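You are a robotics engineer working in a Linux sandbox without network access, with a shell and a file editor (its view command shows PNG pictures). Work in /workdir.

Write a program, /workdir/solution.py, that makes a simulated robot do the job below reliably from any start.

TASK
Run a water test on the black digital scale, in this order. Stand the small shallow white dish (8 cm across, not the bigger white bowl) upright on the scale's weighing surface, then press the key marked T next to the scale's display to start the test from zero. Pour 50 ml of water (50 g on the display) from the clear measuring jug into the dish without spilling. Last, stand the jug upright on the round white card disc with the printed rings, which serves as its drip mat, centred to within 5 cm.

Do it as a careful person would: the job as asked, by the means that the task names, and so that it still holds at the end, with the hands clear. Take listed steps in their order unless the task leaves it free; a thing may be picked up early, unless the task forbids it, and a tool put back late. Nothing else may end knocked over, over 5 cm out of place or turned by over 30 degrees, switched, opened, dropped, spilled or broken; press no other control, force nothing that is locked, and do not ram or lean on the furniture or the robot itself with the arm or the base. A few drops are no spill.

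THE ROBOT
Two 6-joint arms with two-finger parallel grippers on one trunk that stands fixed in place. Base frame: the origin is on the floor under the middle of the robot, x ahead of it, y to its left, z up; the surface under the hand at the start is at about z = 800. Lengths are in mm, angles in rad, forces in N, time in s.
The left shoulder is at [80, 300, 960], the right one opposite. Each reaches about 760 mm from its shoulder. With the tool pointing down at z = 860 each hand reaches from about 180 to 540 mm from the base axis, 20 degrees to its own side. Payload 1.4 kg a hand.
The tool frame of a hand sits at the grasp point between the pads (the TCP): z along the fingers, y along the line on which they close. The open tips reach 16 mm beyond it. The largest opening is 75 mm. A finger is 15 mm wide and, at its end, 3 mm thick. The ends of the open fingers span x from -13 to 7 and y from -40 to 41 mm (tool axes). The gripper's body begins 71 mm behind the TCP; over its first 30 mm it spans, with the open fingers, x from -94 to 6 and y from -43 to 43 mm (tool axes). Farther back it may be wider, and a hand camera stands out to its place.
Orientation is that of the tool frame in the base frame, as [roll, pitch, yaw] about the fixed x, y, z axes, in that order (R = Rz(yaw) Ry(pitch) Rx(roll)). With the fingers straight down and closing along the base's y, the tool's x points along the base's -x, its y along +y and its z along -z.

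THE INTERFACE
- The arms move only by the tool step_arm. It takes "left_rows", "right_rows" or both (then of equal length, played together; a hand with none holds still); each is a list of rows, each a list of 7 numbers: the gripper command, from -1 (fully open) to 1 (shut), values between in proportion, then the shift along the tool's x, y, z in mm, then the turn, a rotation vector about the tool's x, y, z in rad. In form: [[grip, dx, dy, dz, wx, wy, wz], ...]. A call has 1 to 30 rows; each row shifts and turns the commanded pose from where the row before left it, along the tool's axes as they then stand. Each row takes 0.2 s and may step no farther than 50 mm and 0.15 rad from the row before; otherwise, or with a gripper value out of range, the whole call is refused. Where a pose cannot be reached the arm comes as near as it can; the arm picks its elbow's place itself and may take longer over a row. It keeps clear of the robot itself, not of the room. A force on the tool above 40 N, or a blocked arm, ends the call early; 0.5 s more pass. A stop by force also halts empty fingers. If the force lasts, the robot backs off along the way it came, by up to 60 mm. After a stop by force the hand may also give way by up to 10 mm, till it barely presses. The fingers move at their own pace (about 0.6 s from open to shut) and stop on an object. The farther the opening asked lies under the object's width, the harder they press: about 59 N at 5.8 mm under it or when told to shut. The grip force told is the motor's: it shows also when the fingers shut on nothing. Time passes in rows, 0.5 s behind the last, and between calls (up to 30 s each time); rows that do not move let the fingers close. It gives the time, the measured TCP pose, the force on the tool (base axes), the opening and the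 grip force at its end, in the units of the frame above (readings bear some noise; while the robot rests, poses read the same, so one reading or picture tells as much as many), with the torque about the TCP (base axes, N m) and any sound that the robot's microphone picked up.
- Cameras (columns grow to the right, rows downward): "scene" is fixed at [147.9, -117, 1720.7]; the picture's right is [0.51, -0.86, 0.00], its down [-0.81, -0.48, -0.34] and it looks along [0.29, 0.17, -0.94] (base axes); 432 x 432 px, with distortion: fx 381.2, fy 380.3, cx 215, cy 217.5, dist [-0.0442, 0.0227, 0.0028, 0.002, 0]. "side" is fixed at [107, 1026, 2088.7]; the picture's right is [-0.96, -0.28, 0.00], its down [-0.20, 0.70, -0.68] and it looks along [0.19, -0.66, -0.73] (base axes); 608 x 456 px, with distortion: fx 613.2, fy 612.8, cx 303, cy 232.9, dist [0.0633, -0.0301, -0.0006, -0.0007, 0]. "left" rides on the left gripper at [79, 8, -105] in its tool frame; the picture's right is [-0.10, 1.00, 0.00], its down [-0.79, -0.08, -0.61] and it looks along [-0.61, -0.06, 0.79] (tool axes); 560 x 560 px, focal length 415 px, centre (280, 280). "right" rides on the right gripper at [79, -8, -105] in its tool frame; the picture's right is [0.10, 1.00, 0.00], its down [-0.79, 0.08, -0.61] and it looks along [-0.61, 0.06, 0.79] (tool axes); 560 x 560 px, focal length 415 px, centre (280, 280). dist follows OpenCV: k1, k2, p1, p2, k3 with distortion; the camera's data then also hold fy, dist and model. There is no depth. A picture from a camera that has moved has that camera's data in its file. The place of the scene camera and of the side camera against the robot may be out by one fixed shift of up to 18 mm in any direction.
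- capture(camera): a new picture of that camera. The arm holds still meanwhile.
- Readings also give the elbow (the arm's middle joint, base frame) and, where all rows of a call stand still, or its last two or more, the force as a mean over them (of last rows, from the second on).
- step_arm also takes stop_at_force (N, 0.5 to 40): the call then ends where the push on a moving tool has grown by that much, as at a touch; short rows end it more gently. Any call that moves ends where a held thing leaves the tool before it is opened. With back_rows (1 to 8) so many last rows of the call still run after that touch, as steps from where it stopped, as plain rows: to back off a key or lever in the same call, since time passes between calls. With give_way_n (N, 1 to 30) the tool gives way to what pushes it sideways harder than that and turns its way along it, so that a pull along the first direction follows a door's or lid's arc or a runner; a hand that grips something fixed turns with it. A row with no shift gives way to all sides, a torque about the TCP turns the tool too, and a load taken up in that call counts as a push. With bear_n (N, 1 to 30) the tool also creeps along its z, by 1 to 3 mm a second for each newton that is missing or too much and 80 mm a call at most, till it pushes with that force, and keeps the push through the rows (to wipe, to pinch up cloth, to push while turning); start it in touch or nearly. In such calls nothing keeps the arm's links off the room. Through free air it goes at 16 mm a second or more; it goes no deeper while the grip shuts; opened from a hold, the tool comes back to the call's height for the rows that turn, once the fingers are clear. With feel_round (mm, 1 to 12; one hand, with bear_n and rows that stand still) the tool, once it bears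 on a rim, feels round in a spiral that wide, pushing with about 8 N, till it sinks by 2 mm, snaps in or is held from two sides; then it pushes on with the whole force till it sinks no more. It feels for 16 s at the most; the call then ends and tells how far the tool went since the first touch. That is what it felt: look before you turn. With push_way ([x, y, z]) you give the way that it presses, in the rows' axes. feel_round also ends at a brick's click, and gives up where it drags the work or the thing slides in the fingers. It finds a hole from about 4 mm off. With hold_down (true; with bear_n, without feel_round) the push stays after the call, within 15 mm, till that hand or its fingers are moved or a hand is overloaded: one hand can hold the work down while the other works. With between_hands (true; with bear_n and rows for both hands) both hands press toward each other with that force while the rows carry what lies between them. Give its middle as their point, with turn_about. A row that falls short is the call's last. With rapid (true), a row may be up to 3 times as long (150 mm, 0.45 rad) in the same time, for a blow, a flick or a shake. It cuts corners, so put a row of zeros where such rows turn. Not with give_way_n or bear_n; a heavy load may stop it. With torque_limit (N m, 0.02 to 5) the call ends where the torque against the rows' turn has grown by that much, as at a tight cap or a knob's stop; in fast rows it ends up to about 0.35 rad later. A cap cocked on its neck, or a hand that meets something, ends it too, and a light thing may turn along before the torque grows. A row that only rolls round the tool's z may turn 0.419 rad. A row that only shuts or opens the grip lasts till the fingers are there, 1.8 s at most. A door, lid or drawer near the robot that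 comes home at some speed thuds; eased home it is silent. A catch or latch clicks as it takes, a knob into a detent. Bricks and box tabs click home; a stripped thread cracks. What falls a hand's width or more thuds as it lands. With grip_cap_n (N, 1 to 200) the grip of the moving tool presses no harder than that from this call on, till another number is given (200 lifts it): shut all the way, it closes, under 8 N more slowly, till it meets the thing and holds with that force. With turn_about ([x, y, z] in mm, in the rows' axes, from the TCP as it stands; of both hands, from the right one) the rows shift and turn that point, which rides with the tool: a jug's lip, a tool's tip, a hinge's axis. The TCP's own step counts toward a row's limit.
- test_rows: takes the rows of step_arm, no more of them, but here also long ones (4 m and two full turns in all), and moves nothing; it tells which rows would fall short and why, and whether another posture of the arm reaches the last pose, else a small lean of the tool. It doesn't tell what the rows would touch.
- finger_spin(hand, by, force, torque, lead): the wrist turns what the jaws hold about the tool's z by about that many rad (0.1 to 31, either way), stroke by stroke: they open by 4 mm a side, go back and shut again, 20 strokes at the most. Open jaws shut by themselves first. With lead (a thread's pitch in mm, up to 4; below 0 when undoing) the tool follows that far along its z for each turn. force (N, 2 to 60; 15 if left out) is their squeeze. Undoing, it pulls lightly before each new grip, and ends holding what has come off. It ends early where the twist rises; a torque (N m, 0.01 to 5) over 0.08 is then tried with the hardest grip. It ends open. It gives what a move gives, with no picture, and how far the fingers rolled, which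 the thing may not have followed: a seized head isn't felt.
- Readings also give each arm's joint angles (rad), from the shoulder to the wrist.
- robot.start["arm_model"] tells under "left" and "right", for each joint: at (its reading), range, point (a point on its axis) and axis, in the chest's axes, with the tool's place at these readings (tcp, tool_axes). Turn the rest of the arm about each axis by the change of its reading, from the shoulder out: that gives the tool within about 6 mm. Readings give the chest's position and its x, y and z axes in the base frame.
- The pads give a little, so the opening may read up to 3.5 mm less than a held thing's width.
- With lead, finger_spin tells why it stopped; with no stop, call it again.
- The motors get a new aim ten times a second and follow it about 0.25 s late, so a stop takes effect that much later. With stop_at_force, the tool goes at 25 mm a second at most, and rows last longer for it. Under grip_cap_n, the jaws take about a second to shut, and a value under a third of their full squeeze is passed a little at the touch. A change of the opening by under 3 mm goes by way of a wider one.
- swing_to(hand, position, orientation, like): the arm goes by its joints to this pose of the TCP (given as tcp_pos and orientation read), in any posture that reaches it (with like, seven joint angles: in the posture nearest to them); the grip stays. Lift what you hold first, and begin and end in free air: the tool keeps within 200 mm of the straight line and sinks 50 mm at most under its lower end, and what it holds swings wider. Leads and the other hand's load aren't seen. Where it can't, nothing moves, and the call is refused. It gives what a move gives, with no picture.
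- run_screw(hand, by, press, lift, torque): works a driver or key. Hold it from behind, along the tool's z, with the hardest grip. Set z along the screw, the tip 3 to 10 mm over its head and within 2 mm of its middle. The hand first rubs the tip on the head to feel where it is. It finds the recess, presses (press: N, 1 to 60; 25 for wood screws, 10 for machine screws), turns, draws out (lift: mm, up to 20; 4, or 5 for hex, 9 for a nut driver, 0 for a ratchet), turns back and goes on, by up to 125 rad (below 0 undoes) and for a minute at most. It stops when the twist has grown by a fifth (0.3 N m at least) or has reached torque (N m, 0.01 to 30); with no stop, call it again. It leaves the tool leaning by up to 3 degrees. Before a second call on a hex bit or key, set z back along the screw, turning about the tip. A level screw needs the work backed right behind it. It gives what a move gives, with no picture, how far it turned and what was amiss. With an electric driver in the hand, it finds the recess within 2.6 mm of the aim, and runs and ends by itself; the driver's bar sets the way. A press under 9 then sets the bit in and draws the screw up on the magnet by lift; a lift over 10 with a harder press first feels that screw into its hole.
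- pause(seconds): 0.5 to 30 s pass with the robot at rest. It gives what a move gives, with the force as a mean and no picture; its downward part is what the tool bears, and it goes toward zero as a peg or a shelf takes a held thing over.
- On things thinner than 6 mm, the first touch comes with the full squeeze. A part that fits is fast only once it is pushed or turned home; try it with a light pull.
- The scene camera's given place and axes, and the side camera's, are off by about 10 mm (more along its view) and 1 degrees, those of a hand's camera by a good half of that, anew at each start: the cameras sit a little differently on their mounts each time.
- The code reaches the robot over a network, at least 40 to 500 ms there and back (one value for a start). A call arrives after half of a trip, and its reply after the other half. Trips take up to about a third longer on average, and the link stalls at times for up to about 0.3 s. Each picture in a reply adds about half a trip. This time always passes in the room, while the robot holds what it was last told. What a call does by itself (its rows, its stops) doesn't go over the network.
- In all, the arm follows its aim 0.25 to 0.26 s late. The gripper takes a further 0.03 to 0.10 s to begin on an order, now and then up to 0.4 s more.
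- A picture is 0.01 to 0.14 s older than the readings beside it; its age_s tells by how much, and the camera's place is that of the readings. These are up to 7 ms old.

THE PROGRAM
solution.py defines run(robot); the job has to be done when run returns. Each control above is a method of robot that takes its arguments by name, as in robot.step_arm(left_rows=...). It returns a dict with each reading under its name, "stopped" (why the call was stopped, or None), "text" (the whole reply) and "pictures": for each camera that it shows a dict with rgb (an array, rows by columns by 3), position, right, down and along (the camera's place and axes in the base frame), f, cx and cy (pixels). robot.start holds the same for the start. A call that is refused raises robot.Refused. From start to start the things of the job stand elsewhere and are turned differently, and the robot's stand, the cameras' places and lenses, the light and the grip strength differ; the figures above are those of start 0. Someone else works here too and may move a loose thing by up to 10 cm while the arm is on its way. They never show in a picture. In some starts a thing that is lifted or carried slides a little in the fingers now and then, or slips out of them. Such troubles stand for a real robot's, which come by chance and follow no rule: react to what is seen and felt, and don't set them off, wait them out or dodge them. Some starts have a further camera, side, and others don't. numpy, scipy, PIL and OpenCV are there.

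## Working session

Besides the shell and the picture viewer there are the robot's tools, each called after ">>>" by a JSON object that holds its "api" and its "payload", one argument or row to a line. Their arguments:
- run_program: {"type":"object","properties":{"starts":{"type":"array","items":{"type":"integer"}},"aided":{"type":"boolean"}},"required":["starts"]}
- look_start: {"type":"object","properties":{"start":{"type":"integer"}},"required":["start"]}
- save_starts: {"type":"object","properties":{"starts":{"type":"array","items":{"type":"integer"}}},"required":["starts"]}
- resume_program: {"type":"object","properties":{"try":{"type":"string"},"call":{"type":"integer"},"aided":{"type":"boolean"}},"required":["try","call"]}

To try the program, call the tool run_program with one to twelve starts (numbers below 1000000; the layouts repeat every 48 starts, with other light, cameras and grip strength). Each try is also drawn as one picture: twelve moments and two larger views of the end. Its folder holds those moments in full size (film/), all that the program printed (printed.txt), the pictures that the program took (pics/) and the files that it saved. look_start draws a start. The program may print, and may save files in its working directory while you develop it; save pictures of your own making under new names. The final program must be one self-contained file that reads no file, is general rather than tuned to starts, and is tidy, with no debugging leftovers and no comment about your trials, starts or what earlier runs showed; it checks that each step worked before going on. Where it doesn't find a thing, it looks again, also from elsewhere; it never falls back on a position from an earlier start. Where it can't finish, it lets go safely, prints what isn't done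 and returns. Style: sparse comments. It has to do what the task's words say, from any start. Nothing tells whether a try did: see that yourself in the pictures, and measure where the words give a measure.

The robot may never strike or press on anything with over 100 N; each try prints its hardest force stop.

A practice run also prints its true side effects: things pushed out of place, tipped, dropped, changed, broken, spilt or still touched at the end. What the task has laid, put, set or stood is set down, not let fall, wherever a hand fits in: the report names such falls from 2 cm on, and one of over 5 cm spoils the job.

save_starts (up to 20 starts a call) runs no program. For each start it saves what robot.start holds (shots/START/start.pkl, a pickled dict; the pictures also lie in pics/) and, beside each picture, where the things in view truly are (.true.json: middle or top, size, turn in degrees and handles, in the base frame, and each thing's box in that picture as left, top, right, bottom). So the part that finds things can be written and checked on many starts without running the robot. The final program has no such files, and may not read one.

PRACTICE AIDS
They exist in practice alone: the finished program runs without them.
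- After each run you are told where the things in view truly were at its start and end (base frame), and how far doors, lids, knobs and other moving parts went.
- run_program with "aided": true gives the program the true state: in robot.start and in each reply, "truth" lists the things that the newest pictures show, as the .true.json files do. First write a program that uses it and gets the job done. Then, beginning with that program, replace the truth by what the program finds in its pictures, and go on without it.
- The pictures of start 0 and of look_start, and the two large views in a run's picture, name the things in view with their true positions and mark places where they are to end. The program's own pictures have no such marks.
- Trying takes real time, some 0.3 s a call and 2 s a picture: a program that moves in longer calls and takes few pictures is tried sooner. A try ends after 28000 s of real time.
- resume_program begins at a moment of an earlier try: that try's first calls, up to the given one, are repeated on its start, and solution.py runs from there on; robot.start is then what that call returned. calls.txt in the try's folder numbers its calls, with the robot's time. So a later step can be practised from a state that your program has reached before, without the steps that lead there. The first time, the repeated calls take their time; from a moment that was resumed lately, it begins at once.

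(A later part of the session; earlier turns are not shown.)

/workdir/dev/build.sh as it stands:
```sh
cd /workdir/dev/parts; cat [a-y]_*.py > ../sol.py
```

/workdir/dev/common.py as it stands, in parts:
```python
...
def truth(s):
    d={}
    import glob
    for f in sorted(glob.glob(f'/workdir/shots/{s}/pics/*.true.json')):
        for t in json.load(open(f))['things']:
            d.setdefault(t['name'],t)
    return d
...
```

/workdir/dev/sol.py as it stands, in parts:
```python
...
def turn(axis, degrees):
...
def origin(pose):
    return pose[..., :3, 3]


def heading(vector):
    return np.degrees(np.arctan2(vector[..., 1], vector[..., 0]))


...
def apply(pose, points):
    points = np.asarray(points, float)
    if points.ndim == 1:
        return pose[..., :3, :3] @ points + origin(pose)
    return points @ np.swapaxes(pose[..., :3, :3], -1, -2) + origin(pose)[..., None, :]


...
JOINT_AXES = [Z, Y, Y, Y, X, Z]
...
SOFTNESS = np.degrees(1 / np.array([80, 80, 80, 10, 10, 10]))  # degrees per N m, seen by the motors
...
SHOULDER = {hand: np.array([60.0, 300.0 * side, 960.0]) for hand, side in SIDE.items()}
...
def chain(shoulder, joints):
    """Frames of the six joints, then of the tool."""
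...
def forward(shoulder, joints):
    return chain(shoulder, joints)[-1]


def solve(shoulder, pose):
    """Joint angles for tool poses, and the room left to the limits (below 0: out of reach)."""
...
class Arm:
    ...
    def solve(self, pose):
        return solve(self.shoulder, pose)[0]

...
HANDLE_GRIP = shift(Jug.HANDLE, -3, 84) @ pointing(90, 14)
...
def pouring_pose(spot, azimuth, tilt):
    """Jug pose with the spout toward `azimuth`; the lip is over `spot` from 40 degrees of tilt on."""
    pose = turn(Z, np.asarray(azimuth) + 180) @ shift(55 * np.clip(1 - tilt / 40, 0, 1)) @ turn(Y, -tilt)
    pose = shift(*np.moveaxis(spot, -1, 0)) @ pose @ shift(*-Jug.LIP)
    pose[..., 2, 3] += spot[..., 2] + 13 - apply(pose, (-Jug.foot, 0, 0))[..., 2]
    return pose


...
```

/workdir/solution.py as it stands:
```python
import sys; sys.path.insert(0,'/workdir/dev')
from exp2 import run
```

```bash
cd /workdir; cat dev/wrap.py dev/lg.py dev/mock.py dev/ed.py dev/common.py; cat dev/blk.py; ls runs
```

```text
"development wrapper: logs what the program sees against the truth"
import sys,pickle,time,os,traceback,numpy as np,sol,sv
from sol import *
np.set_printoptions(suppress=True,precision=1,linewidth=200)
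NAMES={'dish':'dip dish','disc':'braiding disc','jug':'measuring jug','scale':'kitchen scale pan'}
class S: pass
s=S()
def log(*a): print(f'{s.clock:6.1f} #{s.n}','  '*len(s.stack),*a,file=s.f,flush=True)
class Proxy:
    def __init__(p,r): p.r=r;p.start=r.start;p.Refused=r.Refused;p.take(r.start)
    def take(p,r):
        for t in r.get('truth') or []:
            o=s.T.get(t['name'])
            if o and 'centre' in t and t['name'] in NAMES.values() and s.job and not any(a.held and NAMES[a.held.name]==t['name'] for a in s.job.arms.values()) and norm(np.subtract(t['centre'],o['centre']))>2.5: log('MOVED',t['name'],o['centre'],o['yaw'],'->',t['centre'],t['yaw'],t['tilt'])
            s.T[t['name']]=t
        s.clock=r.get('clock',s.clock)
    def __getattr__(p,n):
        def f(**k):
            r=getattr(p.r,n)(**k);s.n+=1;p.take(r)
            if r['stopped']: log('STOPPED',r['stopped'])
            for l in r['text'].split('\n'):
                if any(w in l for w in('reach','heard','short')): log('TEXT',l[:160])
            return r
        return f
def true(t):
    if NAMES[t.name] in s.T: return sv.truepose(s.T,t.name)
def e(t,P):
    T=s.T.get(NAMES[t.name])
    if not T: return f'{origin(P)} {heading(P[:3,0]):.0f}'
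    if t.name=='scale': return f'err {sv.err(P,true(t))}'
    c=apply(P,{'jug':(14.7,0,72.5),'dish':(0,0,15),'disc':(0,0,1)}[t.name])
    return f"err {c-T['centre']} tilt {np.degrees(np.arccos(min(P[2,2],1))):.0f}/{T['tilt']}"+(f" yaw {wrap(heading(P[:3,0])-T['yaw']):.0f}" if t.name=='jug' else '')
def hook(cls,name,after=None,quiet=False):
    f=getattr(cls,name)
    def g(self,*a,**k):
        if not quiet: log(name,*[getattr(x,'name',None) or getattr(x,'hand','') for x in a])
        if name in('dose','pour','stand_jug','tare','place_dish'): snapshot()
        if name==STOP_AT: s.job.right.follow=s.job.left.follow=lambda *a,**k:None;raise SystemExit
        s.stack.append(name)
        try: r=f(self,*a,**k)
        except Failure as x:
            if not getattr(x,'seen',0): x.seen=1;log('FAIL',x)
            raise
        finally: s.stack.pop()
        if after: after(self,r,*a)
        return r
    setattr(cls,name,g)
def state(tag,arm):
    t=arm.held
    log(tag,'off',origin(arm.pose)-origin(arm.aim),np.degrees(rotvec(arm.pose@inv(arm.aim))),'gap',arm.gap,*(('held',e(t,arm.pose@inv(arm.grip)),s.T.get(NAMES[t.name],{}).get('foot_top_z','')) if t else ()))
def matched(tag):
    def f(t,r,*a):
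        if 'search' not in s.stack and 'weigh' not in s.stack: log(tag,t.name,f'{r[1]:.2f}',e(t,r[0]))
    return f
def looked(arm,v,*a):
    s.views.append(dict(n=s.n,hand=arm.hand,camera=v.camera,joints=v.joints,gap=arm.gap,stack=list(s.stack),T=dict(s.T),tool=arm.pose,grip=arm.grip,poses={t.name:t.pose for t in s.job.things},right=s.job.right.pose,rgrip=s.job.right.grip))
def snapshot():
    import copy
    j=s.job;keep=[(o,o.robot) for o in (j,j.left,j.right)];views=[(a,a.view) for a in j.arms.values()]
    for o,_ in keep: o.robot=None
    for a,v in views: a.view=copy.copy(v);a.view.slopes={};a.view.rgb=None
    pickle.dump(j,open(f'snap{s.n}.pkl','wb'))
    for o,r in keep: o.robot=r
    for a,v in views: a.view=v
def restore(robot,path):
    begin();j=s.job=pickle.load(open(path,'rb'));p=Proxy(robot);j.robot=j.left.robot=j.right.robot=p
    return j
def begin(): s.f=open('log.txt','w');s.clock=0;s.n=0;s.stack=[];s.T={};s.job=None;s.views=[]
def end(): log('END');pickle.dump(s.views,open('views.pkl','wb'))
STOP_AT=None
class Done(BaseException): pass
def install():
    for n in('prepare','place_dish','tare','pour','stand_jug','take_jug','shift_jug','locate','watch','dose','survey','set_down'): hook(Job,n)
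    hook(Job,'grasp',lambda j,r,arm,*a:state('grasped',arm))
    hook(Job,'carry',lambda j,r,arm,*a:state('carried',arm),True)
    hook(Job,'measure_grip',lambda j,r,arm,*a:state('measured',arm),True)
    hook(Job,'release',lambda j,r,arm,spot:log('released',[e(t,spot) for t in j.things if t.pose is spot]),True)
    hook(Job,'confirm',None,True)
    hook(Arm,'settle',lambda arm,*a:state('settled',arm),True)
    hook(Arm,'set_opening',lambda arm,r,*a:state(f'opening {a[0]}',arm),True)
    hook(Arm,'look',looked,True)
    hook(Disc,'glimpse',lambda t,r,*a:log('glimpse',f'{r[1]:.2f}',e(t,r[0])),True)
    for n in('search','refine','fit'): hook(Thing,n,matched(n),True)
    hook(Calibration,'fit',lambda c,r:(log(f'cal {r:.2f}',c.values),pickle.dump(c.values,open('cal.pkl','wb'))),True)
    def weighed(j,r,*_):
        a=j.right;log('g',r,*((f'aim {np.degrees(np.arccos((a.aim@inv(a.grip))[2,2])):.2f} at {np.degrees(np.arccos(min(1,(a.pose@inv(a.grip))[2,2]))):.2f}',e(a.held,a.pose@inv(a.grip))) if a.held else ()))
    hook(Job,'weigh',weighed,True)
    init=Job.__init__
    def init2(j,r): init(j,r);s.job=j
    Job.__init__=init2
install()
def run(robot):
    begin()
    try: sol.run(Proxy(robot))
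    except SystemExit: pass
    except BaseException: log('CRASH',traceback.format_exc());print('CRASH')
    finally: end()
"lg.py run [from] : condensed log"
import sys,re,glob
for r in sys.argv[1:]:
    r,_,k=r.partition(':')
    for d in sorted(glob.glob(f'/workdir/runs/{r}*')):
        print('==',d.split('/')[-1],open(d+'/printed.txt').read().strip().replace('\n',' | '))
        G=[];on=not k
        for l in open(d+'/log.txt'):
            w=l.split()
            if len(w)>2 and w[2]==k: on=True
            if not on: continue
            if len(w)>3 and w[2]=='g': G.append(w[3]+('@'+w[7][:4] if len(w)>7 and (not G or w[7]!=last) else ''));last=w[7] if len(w)>7 else '';continue
            if G: print('    g',' '.join(G));G=[]
            if len(w)>2 and w[2] in('settled','opening','refine','measured','watch'): continue
            print(re.sub(r'\[ +','[',re.sub(r'(?<=\S) +',' ',l.rstrip()))[:170])
"ideal robot + perfect vision: checks planning on all layouts"
import sys,time,traceback,numpy as np,sol,sv
from sol import *
from common import truth,load
np.set_printoptions(suppress=True,precision=1,linewidth=170)
class Mock:
    class Refused(Exception): pass
    def __init__(s,n,moves={}):
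        s.start=load(n);s.r=dict(s.start);s.T=truth(n);s.job=None;s.t=0;s.worst={};s.calls=0;s.pics=0;s.tag=''
        s.P={k:sv.truepose(s.T,k) for k in('dish','disc','scale','jug')}
        for k,d in moves.items(): s.P[k]=shift(*d)@s.P[k]
        s.cmd={}
        for h in SIDE:
            P=shift(*s.r[h+'_tcp_pos']);P[:3,:3]=Rotation.from_euler('xyz',s.r[h+'_orientation']).as_matrix();s.cmd[h]=P
        s.grams=0;s.shifts=0
    def note(s,k,v):
        if v<s.worst.get(k,(1e9,))[0]: s.worst[k]=(round(float(v)),s.tag)
    def step_arm(s,left_rows=None,right_rows=None,**kw):
        h='left' if left_rows else 'right';arm=s.job.arms[h];ps=[];s.calls+=1
        for r in left_rows or right_rows:
            assert norm(r[1:4])<=50 and norm(r[4:])<=.15
            s.cmd[h]=s.cmd[h]@twist(np.r_[r[1:4],np.degrees(r[4:])]);ps.append(s.cmd[h]);s.t+=.2
        s.t+=.9;ps=np.array(ps);s.note('room',arm.room(ps).min());s.note('aim',arm.room(arm.aim))
        c,rad=arm.spheres(ps);s.note('table',(c[...,2]-800-rad).min())
        s.note('arms',s.job.apart(arm,arm.skeleton(ps)).min())
        for n,t in s.T.items():
            if n in('spray bottle','bead bowl','gift box lid','steel bench block'):
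                l=apply(inv(shift(*t['centre'][:2],800)@turn(Z,t['yaw'])),c)
                o=norm(l[...,:2],axis=-1)-60 if n=='bead bowl' else prism(*np.moveaxis(np.abs(l[...,:2])-np.array(t['size'][:2])/2,-1,0))
                s.note('clutter',(prism(o,c[...,2]-t['foot_top_z'][1])-rad).min())
        for t in s.job.things:
            if t.pose is None: continue
            if arm.held is t:
                s.P[t.name]=arm.aim@inv(arm.grip)
                for u in s.job.things:
                    if u is not t and u.name!='disc' and s.tag!='set_down' and t.name=='jug': s.note('jug',u.distance(apply(ps@inv(arm.grip),t.hull())).min())
            elif s.tag not in('grasp','release','tare') and t.name!='disc': s.note('things',(t.distance(c)-rad).min())
        P=s.cmd[h];s.r=dict(s.r);s.r.update({h+'_tcp_pos':P[:3,3],h+'_orientation':Rotation.from_matrix(P[:3,:3]).as_euler('xyz'),h+'_finger_gap':max(arm.opening,10 if arm.held else 0),'stopped':None,'clock':s.t,'text':'click'})
        if s.tag=='dose': s.grams+=10
        return s.r
    def capture(s,camera):
        s.pics+=1;return {'pictures':{camera:s.start['pictures'][camera]}}
sol.SOFTNESS*=0;sol.FLEX*=0;sol.FRICTION*=0;sol.BACKLASH*=0
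M=None
def tagged(name):
    f=getattr(Job,name)
    def g(self,*a,**k):
        old=M.tag;M.tag=name;M.shifts+=name=='shift_jug'
        try: return f(self,*a,**k)
        finally: M.tag=old
    setattr(Job,name,g)
for n in('prepare','travel','grasp','release','tare','pour','carry','set_down','dose','shift_jug'): tagged(n)
def standing(t):
    P=M.P[t.name];return shift(*P[:2,3],818 if t.name=='dish' and P[2,3]>812 else 800)@turn(Z,heading(P[:3,0]))
Thing.search=lambda t,*a:(standing(t),.9)
Thing.refine=lambda t,v,p,*a:(p,.9)
Thing.fit=lambda t,v,p,*a:(p,.9)
Scale.read=lambda *a:min(M.grams,50)
Calibration.add=Calibration.fit=lambda *a:0;sol.fingertip_pixels=lambda v:0
def fakebare(view,pts):
    b=pts[...,0]>M.T['kitchen scale pan']['top'][0]-340
    for n,t in M.T.items():
        if 'size' in t and 'centre' in t and n not in('measuring jug','dip dish','braiding disc'): b&=norm(pts[...,:2]-t['centre'][:2],axis=-1)>max(t['size'][:2])/2
    return b&(pts[...,0]<M.T['kitchen scale pan']['top'][0]+200)
sol.bare_wood=fakebare
init=Job.__init__
def init2(self,r): init(self,r);r.job=self
Job.__init__=init2
def go(n,moves={}):
    global M
    M=Mock(n,moves);t=time.time()
    import io,contextlib;o=io.StringIO()
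    try:
        with contextlib.redirect_stdout(o): run(M)
    except Exception: traceback.print_exc()
    print(n,o.getvalue().replace('poured 50 g\n','').strip()[:150].replace('\n','|'),'sh',M.shifts,'t',round(M.t),'cpu',round(time.time()-t),'dish',(M.P['dish'][:2,3]-M.T['kitchen scale pan']['top'][:2]).round(),'off',round(norm((M.P['jug']-M.P['disc'])[:2,3])),' '.join(f'{k}:{v[0]}{v[1][:3]}' for k,v in M.worst.items()))
if __name__=='__main__':
    for n in map(int,sys.argv[1:]): go(n)
def sub(f,a,b,n=1):
    f='/workdir/dev/parts/'+f;s=open(f).read();assert a in s,(f,a);open(f,'w').write(s.replace(a,b,n))
def cut(f,a,b,new):
    f='/workdir/dev/parts/'+f;s=open(f).read();i=s.index(a);j=s.index(b,i) if b else len(s);open(f,'w').write(s[:i]+new+s[j:])
import pickle, json, numpy as np, cv2
def load(s):
    return pickle.load(open(f'/workdir/shots/{s}/start.pkl','rb'))
def truth(s):
    d={}
    import glob
    for f in sorted(glob.glob(f'/workdir/shots/{s}/pics/*.true.json')):
        for t in json.load(open(f))['things']:
            d.setdefault(t['name'],t)
    return d
def montage(ims, cols, labels=None):
    h=max(i.shape[0] for i in ims); w=max(i.shape[1] for i in ims)
    rows=(len(ims)+cols-1)//cols
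    M=np.zeros((rows*h,cols*w,3),np.uint8)
    for k,i in enumerate(ims):
        if i.ndim==2: i=np.dstack([i]*3)
        i=i.copy()
        if labels is not None: cv2.putText(i,str(labels[k]),(3,16),0,0.55,(255,255,0),2)
        M[k//cols*h:k//cols*h+i.shape[0],k%cols*w:k%cols*w+i.shape[1]]=i
    return M
def save(p,im): cv2.imwrite(p,im[...,::-1] if im.ndim==3 else im)
import numpy as np,pickle,glob
from sol import *
np.set_printoptions(suppress=True,precision=1,linewidth=200)
S=SHOULDER['right'];K=np.array([80,80,80,10,10,10.])
def feat(sent,read,F):
    q=solve(S,read)[0];dq=solve(S,sent)[0]-q;fr=chain(S,q)
    J=np.array([np.r_[np.cross(fr[k][:3,JOINT_AXES[k]],(origin(fr[6])-origin(fr[k]))/1000),fr[k][:3,JOINT_AXES[k]]] for k in range(6)])
    w=-np.linalg.solve(J,K*np.radians(dq));lag=norm(origin(sent)-origin(read))
    w3=-np.linalg.lstsq(J[:,:3],K*np.radians(dq),rcond=None)[0]
    return dict(lag=lag,F=norm(F),Fq=norm(w[:3]),F3=norm(w3),w=w,w3=w3,Fv=np.array(F),dq=dq,q=q,J=J,m=lag-.72*norm(F)-1.5*norm(w[:3])-45.96)
def data():
    R=[]
    D=pickle.load(open('/workdir/runs/035_start13/D.pkl','rb'))
    for d,e in zip(D[::2],D[1::2]): R.append(dict(feat(d['sent'],d['read'],d['F']),y=bool(e['stop']),src=35,T=d['T']))
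    for d in pickle.load(open('/workdir/runs/032_start13/D.pkl','rb')):
        if not d['stop'] and d['tag'][0]!='swing': R.append(dict(feat(d['sent'],d['read'],d['F']),y=False,src=32,T=d['T']))
    for f in sorted(glob.glob('/workdir/runs/02[34]*/snap*.pkl')):
        a=pickle.load(open(f,'rb')).right
        if a.held: R.append(dict(feat(a.sent,a.reading(),a.reply['right_force']),y=False,src=f[14:],T=a.reply['right_ft_torque']))
    return R
if __name__=='__main__':
    R=data()
    for r in R:
        if isinstance(r['src'],str) or abs(r['m'])<2.2 or (r['m']>0)!=r['y']: print(r['src'],int(r['y']),'m %.1f lag %.1f'%(r['m'],r['lag']),'F',r['Fv'],'Fq',r['w'][:3],'F3',r['w3'],r['dq'][1:4])
004_start0
005_start0
005_start3
006_start0
007_start0
008_start0
009_start0
010_start0
011_start0
012_start0
013_start0
014_start0
015_start50
015_start53
015_start55
015_start57
015_start60
015_start61
015_start67
015_start71
015_start75
015_start87
015_start92
015_start94
016_start0
016_start3
017_start0
017_start3
018_start9
019_start9
020_start9
021_start9
022_start1
022_start2
022_start4
023_start1
023_start4
023_start5
024_start13
024_start23
024_start27
024_start33
024_start39
024_start40
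025_start13
026_start13
027_start13
028_start13
029_start13
030_start13
031_start13
032_start13
033_start13
034_start13
035_start13
036_start13
037_start39
```

```bash
cd /workdir; sh dev/build.sh; cp dev/sol.py solution.py; python3 dev/lg.py 024_start33 | cut -c1-150 | tail -70; free -m; cat runs/037_start39/printed.txt | head; ls runs/037_start39 runs/024_start39
```

```text
 118.4 #66 grasped off [0.1 0.7 -1.1] [0.2 0.5 -0. ] gap 10.8 held err [0.8 0.8 -2.4] tilt 1/1 [800.0, 832.0]
 124.5 #67 carried off [-0.1 0.1 1.4] [0.1 0.2 0.2] gap 10.8 held err [-1.5 0.3 -3.7] tilt 0/2 [839.0, 873.0]
 125.8 #69 fit dish 0.70 err [-2. -0.1 -0.4] tilt 2/2
 125.8 #69 set_down left
 127.9 #70 carried off [0. 1.7 1.3] [0. 0. 0.2] gap 10.8 held err [-1.4 0.9 -0.8] tilt 0/1 [832.0, 865.0]
 138.0 #75 released ['err [-2.5 0.1 0. ] tilt 0/0']
 138.0 #75 locate left dish
 141.6 #78 search dish 0.75 err [-1.8 -0.9 0. ] tilt 0/0
 141.6 #78 tare
 145.2 #81 search scale 0.86 err [-1.6 -1.3 -0.2]
 145.2 #82 MOVED dip dish [608.0, 138.0, 833.0] -32.0 -> [550.0, 135.0, 833.0] -32.0 0
 153.3 #86 TEXT heard: click
 158.7 #90 search scale 0.77 err [-2.4 -5.7 -3.2]
    g 0 0
 158.7 #92 pour
 158.7 #92 take_jug
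 166.0 #93 locate right jug
 177.0 #99 search jug 0.54 err [-1.4 0.7 0.5] tilt 0/0 yaw -0
 177.0 #99 grasp right jug left
 205.7 #115 grasped off [-0.7 2.4 -0.9] [1.4 1. -0.3] gap 9.6 held err [-1.9 0.5 -0. ] tilt 2/1 yaw -1 [800.0, 948.0]
 211.8 #116 carried off [-1.1 -0.3 3.4] [0.4 -0.1 0.2] gap 9.6 held err [-4.4 1.2 -4.5] tilt 0/3 yaw -2 [834.0, 990.0]
 218.4 #119 search scale 0.82 err [-2.9 -0.6 -1. ]
 218.4 #119 search dish 0.71 err [-2.5 1.1 0. ] tilt 0/0
 218.4 #119 FAIL the dish is no longer where it was put
 223.9 #120 set_down right
 227.3 #121 carried off [-1.6 -0.1 1.1] [0.1 0.2 0.2] gap 9.6 held err [-3.9 1.2 -3.2] tilt 0/3 yaw -2 [814.0, 968.0]
 231.2 #124 MOVED measuring jug [583.0, -78.0, 875.0] -84.0 -> [584.0, -80.0, 872.0] -85.0 0
 236.1 #125 released ['err [-3. 5.3 0.5] tilt 0/0 yaw -1']
 236.1 #125 place_dish
 236.1 #125 locate left dish
 241.7 #128 search dish 0.70 err [-1.5 -1.6 0. ] tilt 0/0
 241.7 #128 grasp left dish left
 258.9 #139 grasped off [0.1 0.6 -3.5] [0.2 0.3 -0.1] gap 11.1 held err [1.1 0.5 -4.8] tilt 0/2 [817.0, 850.0]
 261.6 #140 carried off [1. -1.8 2.7] [-0. -0.5 -0.3] gap 11.1 held err [-0.5 0.6 -5. ] tilt 0/2 [842.0, 877.0]
 262.9 #142 fit dish 0.69 err [-0.9 -1.4 -1.5] tilt 4/2
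 262.9 #142 set_down left
 265.3 #143 carried off [0.7 -0.2 2.2] [0.1 -0.2 -0.2] gap 11.1 held err [-0.9 -1.7 -1.7] tilt 0/2 [834.0, 868.0]
 275.2 #148 released ['err [-2.6 -2.4 0. ] tilt 0/0']
 275.2 #148 locate left dish
 278.7 #151 search dish 0.74 err [-1.9 -1.1 0. ] tilt 0/0
 278.7 #151 tare
 282.2 #154 search scale 0.87 err [-1.8 -1.2 -0.5]
 291.3 #160 TEXT heard: click
 296.0 #164 search scale 0.92 err [-1.8 -0.9 -0.2]
    g 0 0
 296.0 #166 pour
 296.0 #166 take_jug
 302.5 #167 locate right jug
 311.3 #173 search jug 0.58 err [0.1 -0.8 0.5] tilt 0/0 yaw -0
 311.3 #173 grasp right jug left
 342.7 #190 grasped off [-0.3 1.8 -1. ] [1.4 0. 0.5] gap 9.9 held err [-2.9 0.2 -0.5] tilt 1/1 yaw -1 [799.0, 948.0]
 346.3 #191 carried off [-0.4 1.2 3. ] [0.5 -0.4 0.2] gap 9.9 held err [-2.6 0.5 -1.8] tilt 1/2 yaw -1 [832.0, 986.0]
 353.1 #194 search scale 0.85 err [-3. 1.6 0. ]
 353.1 #194 search dish 0.71 err [-3.2 0.9 0. ] tilt 0/0
 353.1 #195 fit jug 0.45 err [-2. 0.6 -1. ] tilt 3/2 yaw 0
 358.6 #198 fit jug 0.47 err [-1.2 0.3 -1.9] tilt 19/20 yaw 1
 362.0 #200 fit jug 0.44 err [-1.4 0.3 -2.1] tilt 39/39 yaw 0
    g 0@39.0
 362.0 #201 dose
    g 0@41.3 0@42.4 0@43.4 0@44.7 0@45.8 0@46.1 0@47.6 0@48.6 0@49.7 0@50.9 0@51.7 2@52.5 2 4 13@54.5 17 20 30@54.4 32 34 40@55.2 42 44 46 51@49.1 51 
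 406.3 #247 stand_jug
 419.6 #251 search disc 0.81 err [-7.7 0.3 0. ] tilt 0/0
 423.9 #252 set_down right
 429.2 #253 carried off [1.8 0.8 2.9] [0.4 -1.1 -0.3] gap 9.9 held err [-2.8 -1.6 -0.1] tilt 1/2 yaw -0 [818.0, 968.0]
 439.4 #258 released ['err [-2.9 0.8 0.5] tilt 0/0 yaw 0']
 439.4 #258 locate right jug
 451.3 #264 search jug 0.52 err [-1. 0.4 -1.5] tilt 0/0 yaw 0
 451.3 #264 glimpse 0.57 err [8.3 0.3 0. ] tilt 0/0
 451.3 #264 glimpse 0.54 err [5.3 8.3 0. ] tilt 0/0
 456.0 #265 END
               total        used        free      shared  buff/cache   available
Mem:            3984         345        3624          13         238        3639
Swap:              0           0           0
runs/024_start39:
cal.pkl
log.txt
pics
printed.txt
solution.py

runs/037_start39:
picscat: runs/037_start39/printed.txt: No such file or directory
```

>>> {"api": "run_program", "payload": {
  "starts": [102,106]
}}

```text
start 102: the program ran to its end; ended at 396 s after 250 calls; force stops 0; side effects: none; picture: runs/038_start102/film.png
truly, at the start (base frame, mm): dip dish middle [427.0, 280.0, 815.0], turned 72.0 degrees; kitchen scale pan top [658.0, 40.0, 818.0], turned -90.0 degrees; kitchen scale tare button middle [554.0, -15.0, 819.0], slid to -0.0 (shut 0.0, open 2.0); measuring jug middle [559.0, -350.0, 872.0], turned -19.0 degrees; braiding disc middle [721.0, -276.0, 801.0], turned 85.0 degrees; spray bottle middle [405.0, 525.0, 935.0], turned -180.0 degrees; gift box lid middle [645.0, 255.0, 824.0], turned -86.0 degrees; gift box middle [645.0, 255.0, 815.0], turned -86.0 degrees; sponge middle [515.0, 525.0, 816.0]; spray bottle trigger middle [442.0, 525.0, 1025.0], turned to -0.0 degrees (shut 0.0, open 20.0); silver bangle middle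 [645.0, 430.0, 804.0], turned -90.0 degrees; resin pendant middle [713.0, 373.0, 803.0], turned -30.0 degrees; copper wire reel middle [740.0, 285.0, 810.0], turned -90.0 degrees; silver ring middle [715.0, 430.0, 803.0], turned -90.0 degrees; kitchen scale middle [640.0, 40.0, 809.0], turned -90.0 degrees; steel bench block middle [645.0, -570.0, 810.0], turned -85.0 degrees
truly, at the end (base frame, mm): dip dish middle [649.0, 40.0, 833.0], turned 38.0 degrees; kitchen scale pan top [658.0, 40.0, 818.0], turned -90.0 degrees; kitchen scale tare button middle [554.0, -15.0, 819.0], slid to -0.0 (shut 0.0, open 2.0); measuring jug middle [709.0, -285.0, 874.0], turned -138.0 degrees; braiding disc middle [721.0, -276.0, 801.0], turned 85.0 degrees; spray bottle trigger middle [442.0, 525.0, 1025.0], turned to -0.0 degrees (shut 0.0, open 20.0); spray bottle middle [405.0, 525.0, 935.0], turned -180.0 degrees
truly, parts that move: kitchen scale tare button slides from 0 (shut) to 2 (open) mm: -0 at the start, -0 to 1.2 on the way, -0 at the end; spray bottle trigger turns from 0 (shut) to 20 (open) degrees: -0 at the start, -0 to -0 on the way, -0 at the end; eye pin bag zip turns from 0 (shut) to 80 (open) degrees: -0 at the start, -0 to -0 on the way, -0 at the end; tweezer leg turns from 0 (shut) to 8 (open) degrees: -0 at the start, -0 to -0 on the way, -0 at the end; amber bracelet second link turns from 0 (shut) to 100 (open) degrees: -0 at the start, -0 to -0 on the way, -0 at the end; green bag zip turns from 0 (shut) to 80 (open) degrees: -0 at the start, -0 to -0 on the way, -0 at the end; dark bracelet last link turns from 0 (shut) to 100 (open) degrees: -0 at the start, -0 to -0 on the way, -0 at the end
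the dish is not where it was
the display shows 50 g
done

start 106: the program ran to its end; ended at 272 s after 252 calls; force stops 0; side effects: none; picture: runs/038_start106/film.png
truly, at the start (base frame, mm): dip dish middle [456.0, 262.0, 815.0], turned 26.0 degrees; kitchen scale pan top [658.0, 40.0, 818.0], turned -90.0 degrees; kitchen scale tare button middle [554.0, -15.0, 819.0], slid to -0.0 (shut 0.0, open 2.0); measuring jug middle [514.0, -364.0, 872.0], turned -118.0 degrees; braiding disc middle [698.0, -135.0, 801.0], turned -57.0 degrees; spray bottle middle [405.0, 525.0, 935.0], turned -180.0 degrees; gift box lid middle [645.0, 255.0, 824.0], turned -86.0 degrees; sponge middle [515.0, 525.0, 816.0]; gift box middle [645.0, 255.0, 815.0], turned -86.0 degrees; spray bottle trigger middle [442.0, 525.0, 1025.0], turned to -0.0 degrees (shut 0.0, open 20.0); silver bangle middle [645.0, 430.0, 804.0], turned -90.0 degrees; resin pendant middle [713.0, 373.0, 803.0], turned -30.0 degrees; copper wire reel middle [740.0, 285.0, 810.0], turned -90.0 degrees; silver ring middle [715.0, 430.0, 803.0], turned -90.0 degrees; kitchen scale middle [640.0, 40.0, 809.0], turned -90.0 degrees; steel bench block middle [645.0, -570.0, 810.0], turned -85.0 degrees
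truly, at the end (base frame, mm): dip dish middle [646.0, 48.0, 833.0], turned -7.0 degrees; kitchen scale pan top [658.0, 40.0, 818.0], turned -90.0 degrees; kitchen scale tare button middle [554.0, -15.0, 819.0], slid to -0.0 (shut 0.0, open 2.0); measuring jug middle [690.0, -143.0, 874.0], turned -125.0 degrees; braiding disc middle [698.0, -135.0, 801.0], turned -57.0 degrees; spray bottle trigger middle [442.0, 525.0, 1025.0], turned to -0.0 degrees (shut 0.0, open 20.0); spray bottle middle [405.0, 525.0, 935.0], turned -180.0 degrees
truly, parts that move: kitchen scale tare button slides from 0 (shut) to 2 (open) mm: -0 at the start, -0 to 0.9 on the way, -0 at the end; spray bottle trigger turns from 0 (shut) to 20 (open) degrees: -0 at the start, -0 to -0 on the way, -0 at the end; eye pin bag zip turns from 0 (shut) to 80 (open) degrees: -0 at the start, -0 to -0 on the way, -0 at the end; tweezer leg turns from 0 (shut) to 8 (open) degrees: -0 at the start, -0 to -0 on the way, -0 at the end; amber bracelet second link turns from 0 (shut) to 100 (open) degrees: -0 at the start, -0 to -0 on the way, -0 at the end; green bag zip turns from 0 (shut) to 80 (open) degrees: -0 at the start, -0 to -0 on the way, -0 at the end; dark bracelet last link turns from 0 (shut) to 100 (open) degrees: -0 at the start, -0 to -0 on the way, -0 at the end
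the display shows 50 g
done
```

View /workdir/runs/038_start102/film.png

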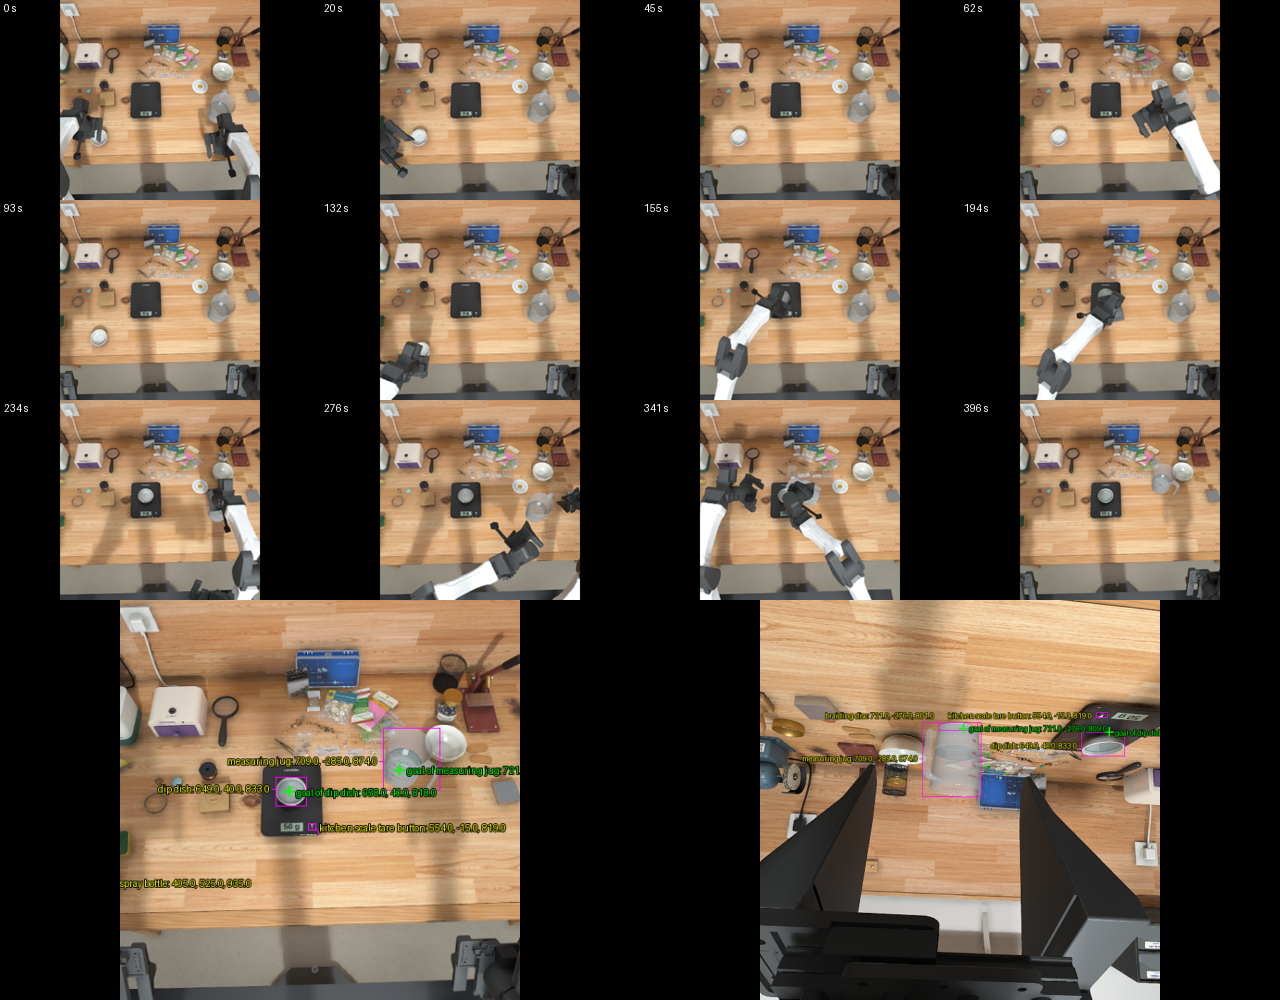

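```bash
cd /workdir/dev; cat lay.py | head -30; python3 - <<'E'
from common import *
import numpy as np
for s in range(48):
    try: T=truth(s)
    except Exception as e: print(s,e);continue
    if not T: print(s,'none');continue
    p=T['kitchen scale pan']['top'];d=T.get('braiding disc',{}).get('centre');j=T['measuring jug'];
    print(s,'pan',p[:2],T['kitchen scale pan']['yaw'],'dR %.0f'%np.hypot(p[0]-60,p[1]+300),'disc',d and d[:2],'dR %.0f'%(np.hypot(d[0]-60,d[1]+300)),'jug',j['centre'][:2],j['yaw'],'dish',T['dip dish']['centre'][:2])
E
```

```text
from common import *
import sv,sol
L={}
for s in range(48):
    T=truth(s);L[s]=T
    def c(n):
        t=T.get(n)
        return None if t is None else (t.get('centre') or t.get('top'))
    try:
        j=sv.truepose(T,'jug');sc=sv.truepose(T,'scale')
        print(s,'pan',c('kitchen scale pan')[:2],round(float(sol.heading(sc[:3,0]))),'dish',c('dip dish') and c('dip dish')[:2],'disc',c('braiding disc') and c('braiding disc')[:2],'jug',j[:2,3].round().tolist(),round(float(sol.heading(j[:3,0]))))
    except Exception as e: print(s,'ERR',e,list(T))
print(json.dumps(L[0])[:3000])
0 pan [658.0, 40.0] -90.0 dR 688 disc [618.0, -185.0] dR 570 jug [438.0, -217.0] -68.0 dish [378.0, 207.0]
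1 pan [658.0, 90.0] -90.0 dR 714 disc [719.0, -103.0] dR 688 jug [479.0, -221.0] 59.0 dish [405.0, 281.0]
2 pan [608.0, 90.0] -90.0 dR 673 disc [582.0, -212.0] dR 529 jug [363.0, -81.0] 126.0 dish [471.0, 299.0]
3 pan [608.0, 40.0] -90.0 dR 645 disc [496.0, -250.0] dR 439 jug [356.0, -132.0] -98.0 dish [462.0, 248.0]
4 pan [658.0, 40.0] -90.0 dR 688 disc [622.0, -121.0] dR 590 jug [415.0, -113.0] 113.0 dish [442.0, 139.0]
5 pan [608.0, 140.0] -90.0 dR 703 disc [543.0, -207.0] dR 492 jug [387.0, -136.0] -2.0 dish [414.0, 382.0]
6 pan [658.0, 40.0] -90.0 dR 688 disc [721.0, -276.0] dR 661 jug [559.0, -350.0] -19.0 dish [427.0, 280.0]
7 pan [708.0, -10.0] -90.0 dR 710 disc [755.0, -266.0] dR 696 jug [500.0, -213.0] 159.0 dish [519.0, 234.0]
8 pan [608.0, 90.0] -90.0 dR 673 disc [614.0, -281.0] dR 554 jug [486.0, -174.0] -88.0 dish [460.0, 309.0]
9 pan [608.0, 90.0] -90.0 dR 673 disc [563.0, -108.0] dR 538 jug [432.0, -307.0] -50.0 dish [396.0, 162.0]
10 pan [658.0, 40.0] -90.0 dR 688 disc [698.0, -135.0] dR 659 jug [514.0, -364.0] -118.0 dish [456.0, 262.0]
11 pan [608.0, 90.0] -90.0 dR 673 disc [644.0, -118.0] dR 612 jug [435.0, -162.0] -136.0 dish [388.0, 248.0]
12 pan [658.0, 40.0] -90.0 dR 688 disc [713.0, -109.0] dR 680 jug [484.0, -260.0] -8.0 dish [459.0, 302.0]
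13 pan [708.0, 90.0] -90.0 dR 756 disc [705.0, -295.0] dR 645 jug [579.0, -193.0] 82.0 dish [464.0, 293.0]
14 pan [658.0, 40.0] -90.0 dR 688 disc [675.0, -121.0] dR 641 jug [483.0, -187.0] 102.0 dish [437.0, 245.0]
15 pan [658.0, 140.0] -90.0 dR 742 disc [649.0, -150.0] dR 608 jug [421.0, -184.0] 52.0 dish [445.0, 392.0]
16 pan [658.0, 140.0] -90.0 dR 742 disc [661.0, -62.0] dR 646 jug [500.0, -166.0] -89.0 dish [521.0, 403.0]
17 pan [658.0, -60.0] -90.0 dR 644 disc [631.0, -233.0] dR 575 jug [500.0, -258.0] 6.0 dish [448.0, 141.0]
18 pan [708.0, -10.0] -90.0 dR 710 disc [617.0, -164.0] dR 573 jug [451.0, -235.0] 75.0 dish [448.0, 159.0]
19 pan [608.0, 40.0] -90.0 dR 645 disc [632.0, -150.0] dR 591 jug [348.0, -255.0] 168.0 dish [487.0, 257.0]
20 pan [658.0, 40.0] -90.0 dR 688 disc [662.0, -238.0] dR 605 jug [433.0, -334.0] 80.0 dish [505.0, 267.0]
21 pan [658.0, 40.0] -90.0 dR 688 disc [692.0, -218.0] dR 637 jug [501.0, -298.0] -21.0 dish [388.0, 196.0]
22 pan [708.0, 90.0] -90.0 dR 756 disc [715.0, -250.0] dR 657 jug [455.0, -217.0] 58.0 dish [518.0, 328.0]
23 pan [708.0, 190.0] -90.0 dR 812 disc [689.0, -67.0] dR 671 jug [494.0, -212.0] -90.0 dish [477.0, 258.0]
24 pan [658.0, 40.0] -90.0 dR 688 disc [700.0, -144.0] dR 659 jug [374.0, -165.0] 147.0 dish [479.0, 224.0]
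25 pan [658.0, 90.0] -90.0 dR 714 disc [644.0, -197.0] dR 593 jug [440.0, -305.0] -27.0 dish [477.0, 291.0]
26 pan [658.0, 40.0] -90.0 dR 688 disc [624.0, -144.0] dR 585 jug [450.0, -161.0] 46.0 dish [381.0, 201.0]
27 pan [558.0, 90.0] -90.0 dR 633 disc [569.0, -202.0] dR 518 jug [307.0, -162.0] -68.0 dish [382.0, 256.0]
28 pan [658.0, 40.0] -90.0 dR 688 disc [688.0, -152.0] dR 645 jug [409.0, -244.0] 93.0 dish [392.0, 215.0]
29 pan [658.0, 40.0] -90.0 dR 688 disc [664.0, -215.0] dR 610 jug [391.0, -309.0] -112.0 dish [433.0, 126.0]
30 pan [608.0, 90.0] -90.0 dR 673 disc [650.0, -165.0] dR 605 jug [381.0, -129.0] -54.0 dish [424.0, 242.0]
31 pan [658.0, 90.0] -90.0 dR 714 disc [691.0, -223.0] dR 636 jug [488.0, -116.0] -103.0 dish [504.0, 344.0]
32 pan [658.0, 40.0] -90.0 dR 688 disc [607.0, -180.0] dR 560 jug [462.0, -330.0] -156.0 dish [407.0, 242.0]
33 pan [608.0, 140.0] -90.0 dR 703 disc [530.0, -214.0] dR 478 jug [381.0, -92.0] -62.0 dish [490.0, 344.0]
34 pan [658.0, 40.0] -90.0 dR 688 disc [595.0, -328.0] dR 536 jug [410.0, -161.0] 32.0 dish [459.0, 309.0]
35 pan [658.0, 40.0] -90.0 dR 688 disc [588.0, -258.0] dR 530 jug [477.0, -268.0] 117.0 dish [438.0, 282.0]
36 pan [608.0, 40.0] -90.0 dR 645 disc [658.0, -218.0] dR 604 jug [472.0, -183.0] -93.0 dish [455.0, 292.0]
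37 pan [658.0, 90.0] -90.0 dR 714 disc [629.0, -62.0] dR 617 jug [574.0, -266.0] 118.0 dish [405.0, 198.0]
38 pan [658.0, 90.0] -90.0 dR 714 disc [723.0, -172.0] dR 675 jug [521.0, -178.0] 56.0 dish [527.0, 301.0]
39 pan [758.0, 140.0] -90.0 dR 825 disc [777.0, -80.0] dR 750 jug [492.0, -189.0] -167.0 dish [476.0, 328.0]
40 pan [608.0, 40.0] -90.0 dR 645 disc [616.0, -232.0] dR 560 jug [372.0, -176.0] 132.0 dish [397.0, 88.0]
41 pan [608.0, 90.0] -90.0 dR 673 disc [640.0, -197.0] dR 589 jug [500.0, -152.0] 88.0 dish [385.0, 265.0]
42 pan [608.0, 140.0] -90.0 dR 703 disc [589.0, -197.0] dR 539 jug [487.0, -167.0] 78.0 dish [364.0, 234.0]
43 pan [608.0, 90.0] -90.0 dR 673 disc [546.0, -165.0] dR 504 jug [357.0, -175.0] -171.0 dish [495.0, 268.0]
44 pan [658.0, 40.0] -90.0 dR 688 disc [664.0, -262.0] dR 605 jug [519.0, -203.0] -173.0 dish [471.0, 298.0]
45 pan [608.0, 140.0] -90.0 dR 703 disc [561.0, -131.0] dR 529 jug [347.0, -139.0] -157.0 dish [423.0, 290.0]
46 pan [658.0, -60.0] -90.0 dR 644 disc [681.0, -254.0] dR 623 jug [400.0, -222.0] 24.0 dish [451.0, 176.0]
47 pan [708.0, -10.0] -90.0 dR 710 disc [725.0, -261.0] dR 666 jug [425.0, -244.0] -158.0 dish [539.0, 182.0]
```

```bash
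cd /workdir/dev; cat > lagt.py <<'E'
from sol import *
np.set_printoptions(suppress=True,precision=0,linewidth=200)
S=SHOULDER['right']
def lag(poses,grip=HANDLE_GRIP,W=5.6,S=S,com=(0,0,40)):
    q=solve(S,poses)[0];fr=chain(S,q);at=apply(fr[6],apply(inv(grip),com))
    t=np.stack([W*np.cross(fr[k][...,:3,JOINT_AXES[k]],(at-origin(fr[k]))/1000)[...,2]*-1 for k in range(6)],-1)
    return norm(origin(forward(S,q-SOFTNESS*t))-origin(poses),axis=-1)
if __name__=='__main__':
  for d in (620,650,680,700,720,740,760,780):
    c=np.array([60+d*np.cos(.55),-300+d*np.sin(.55),818])
    print('d',d)
    for rel in (20,30,40,50,60,70,80):
        az=heading(c-S)+rel;row=[]
        for short in (0,12):
            sp=c+apply(turn(Z,az),(1,0,0))*(9-short)
            T=np.array([pouring_pose(sp,az,t)@HANDLE_GRIP for t in (0,20,30,38,45,52,58,62)])
            row.append((solve(S,T)[1],lag(T)))
        if row[1][0][3:].min()>-3: print('  rel',rel,'room',row[0][0],'short12',row[1][0][3:].min().round(),'lag',row[0][1])
E
python3 lagt.py
```

```text
d 620
  rel 30 room [27. 20. 17. 14. 12.  9.  8.  6.] short12 7.0 lag [47. 37. 33. 31. 31. 31. 31. 31.]
  rel 40 room [43. 34. 29. 25. 23. 20. 18. 17.] short12 17.0 lag [56. 46. 41. 37. 34. 32. 31. 30.]
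  rel 50 room [44. 49. 43. 39. 36. 33. 30. 29.] short12 30.0 lag [64. 55. 50. 46. 43. 40. 38. 36.]
  rel 60 room [44. 54. 57. 53. 49. 46. 43. 42.] short12 43.0 lag [67. 62. 59. 55. 52. 49. 47. 45.]
  rel 70 room [48. 55. 56. 57. 56. 54. 52. 51.] short12 50.0 lag [67. 67. 65. 63. 61. 59. 57. 55.]
  rel 80 room [53. 58. 58. 58. 56. 54. 52. 50.] short12 50.0 lag [64. 68. 69. 69. 68. 67. 65. 64.]
d 650
  rel 30 room [27. 21. 17. 14. 12. 10.  8.  7.] short12 7.0 lag [49. 39. 35. 34. 33. 33. 33. 33.]
  rel 40 room [43. 34. 29. 26. 23. 21. 18. 17.] short12 18.0 lag [59. 48. 43. 39. 37. 35. 33. 33.]
  rel 50 room [47. 48. 43. 39. 36. 33. 31. 29.] short12 30.0 lag [66. 57. 52. 48. 45. 43. 40. 39.]
  rel 60 room [48. 57. 57. 52. 49. 46. 44. 42.] short12 43.0 lag [69. 65. 61. 58. 55. 52. 50. 48.]
  rel 70 room [51. 58. 60. 60. 60. 58. 56. 55.] short12 54.0 lag [70. 69. 68. 66. 64. 61. 59. 58.]
  rel 80 room [54. 54. 54. 54. 54. 55. 55. 54.] short12 54.0 lag [68. 71. 72. 71. 71. 70. 68. 67.]
d 680
  rel 30 room [28. 21. 17. 15. 12. 10.  5.  1.] short12 7.0 lag [52. 42. 38. 36. 35. 35. 35. 35.]
  rel 40 room [42. 34. 30. 26. 23. 21. 19. 18.] short12 18.0 lag [61. 51. 45. 42. 40. 38. 36. 35.]
  rel 50 room [51. 48. 43. 39. 36. 33. 31. 30.] short12 31.0 lag [68. 60. 55. 51. 48. 45. 43. 42.]
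  rel 60 room [51. 61. 57. 51. 47. 44. 41. 39.] short12 42.0 lag [72. 67. 64. 60. 57. 55. 53. 51.]
  rel 70 room [56. 54. 50. 47. 45. 44. 42. 41.] short12 43.0 lag [73. 72. 70. 68. 66. 64. 62. 61.]
  rel 80 room [40. 40. 40. 40. 40. 40. 40. 40.] short12 40.0 lag [71. 74. 75. 74. 73. 72. 71. 70.]
d 700
  rel 30 room [28. 21. 18. 15. 11.  3. -3. -8.] short12 -1.0 lag [53. 43. 40. 38. 37. 36. 36. 38.]
  rel 40 room [42. 34. 30. 26. 24. 21. 16. 13.] short12 18.0 lag [63. 52. 47. 44. 41. 39. 38. 37.]
  rel 50 room [53. 48. 43. 39. 35. 30. 26. 23.] short12 27.0 lag [70. 61. 57. 53. 50. 47. 45. 44.]
  rel 60 room [54. 54. 47. 41. 37. 34. 31. 29.] short12 32.0 lag [74. 69. 65. 62. 59. 57. 55. 53.]
  rel 70 room [50. 44. 41. 38. 36. 34. 32. 31.] short12 33.0 lag [75. 74. 72. 70. 68. 66. 64. 63.]
  rel 80 room [31. 30. 30. 30. 30. 30. 30. 30.] short12 30.0 lag [74. 76. 77. 76. 75. 74. 73. 72.]
d 720
  rel 40 room [42. 34. 30. 25. 18. 12.  7.  3.] short12 9.0 lag [65. 54. 49. 46. 43. 41. 40. 39.]
  rel 50 room [56. 48. 40. 31. 25. 20. 16. 13.] short12 17.0 lag [72. 63. 58. 55. 52. 49. 47. 46.]
  rel 60 room [56. 45. 38. 32. 28. 24. 21. 19.] short12 22.0 lag [76. 71. 67. 64. 61. 59. 57. 55.]
  rel 70 room [40. 35. 31. 28. 26. 24. 23. 21.] short12 23.0 lag [77. 76. 74. 72. 70. 68. 66. 65.]
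  rel 80 room [21. 21. 21. 21. 21. 21. 21. 21.] short12 21.0 lag [76. 78. 79. 78. 77. 76. 75. 75.]
d 740
  rel 40 room [42. 34. 27. 16.  9.  3. -3. -6.] short12 -1.0 lag [66. 56. 51. 48. 45. 43. 41. 41.]
  rel 50 room [57. 40. 30. 21. 16. 11.  6.  3.] short12 8.0 lag [74. 65. 60. 57. 54. 51. 49. 48.]
  rel 60 room [46. 35. 28. 22. 18. 15. 11.  9.] short12 12.0 lag [78. 73. 69. 66. 63. 61. 59. 57.]
  rel 70 room [31. 25. 22. 18. 16. 14. 13. 12.] short12 14.0 lag [80. 78. 76. 74. 72. 70. 68. 67.]
  rel 80 room [12. 11. 11. 11. 11. 11. 11. 11.] short12 11.0 lag [79. 81. 81. 80. 79. 78. 77. 77.]
d 760
  rel 50 room [47. 30. 20. 12.  6.  1. -3. -6.] short12 -2.0 lag [76. 67. 62. 58. 56. 53. 50. 49.]
  rel 60 room [36. 25. 18. 12.  8.  5.  2. -1.] short12 3.0 lag [81. 75. 71. 68. 65. 63. 61. 59.]
  rel 70 room [21. 15. 12.  9.  6.  5.  3.  2.] short12 4.0 lag [82. 80. 78. 76. 74. 72. 70. 69.]
  rel 80 room [2. 2. 2. 1. 1. 1. 1. 1.] short12 1.0 lag [81. 82. 82. 82. 81. 80. 79. 79.]
d 780
```

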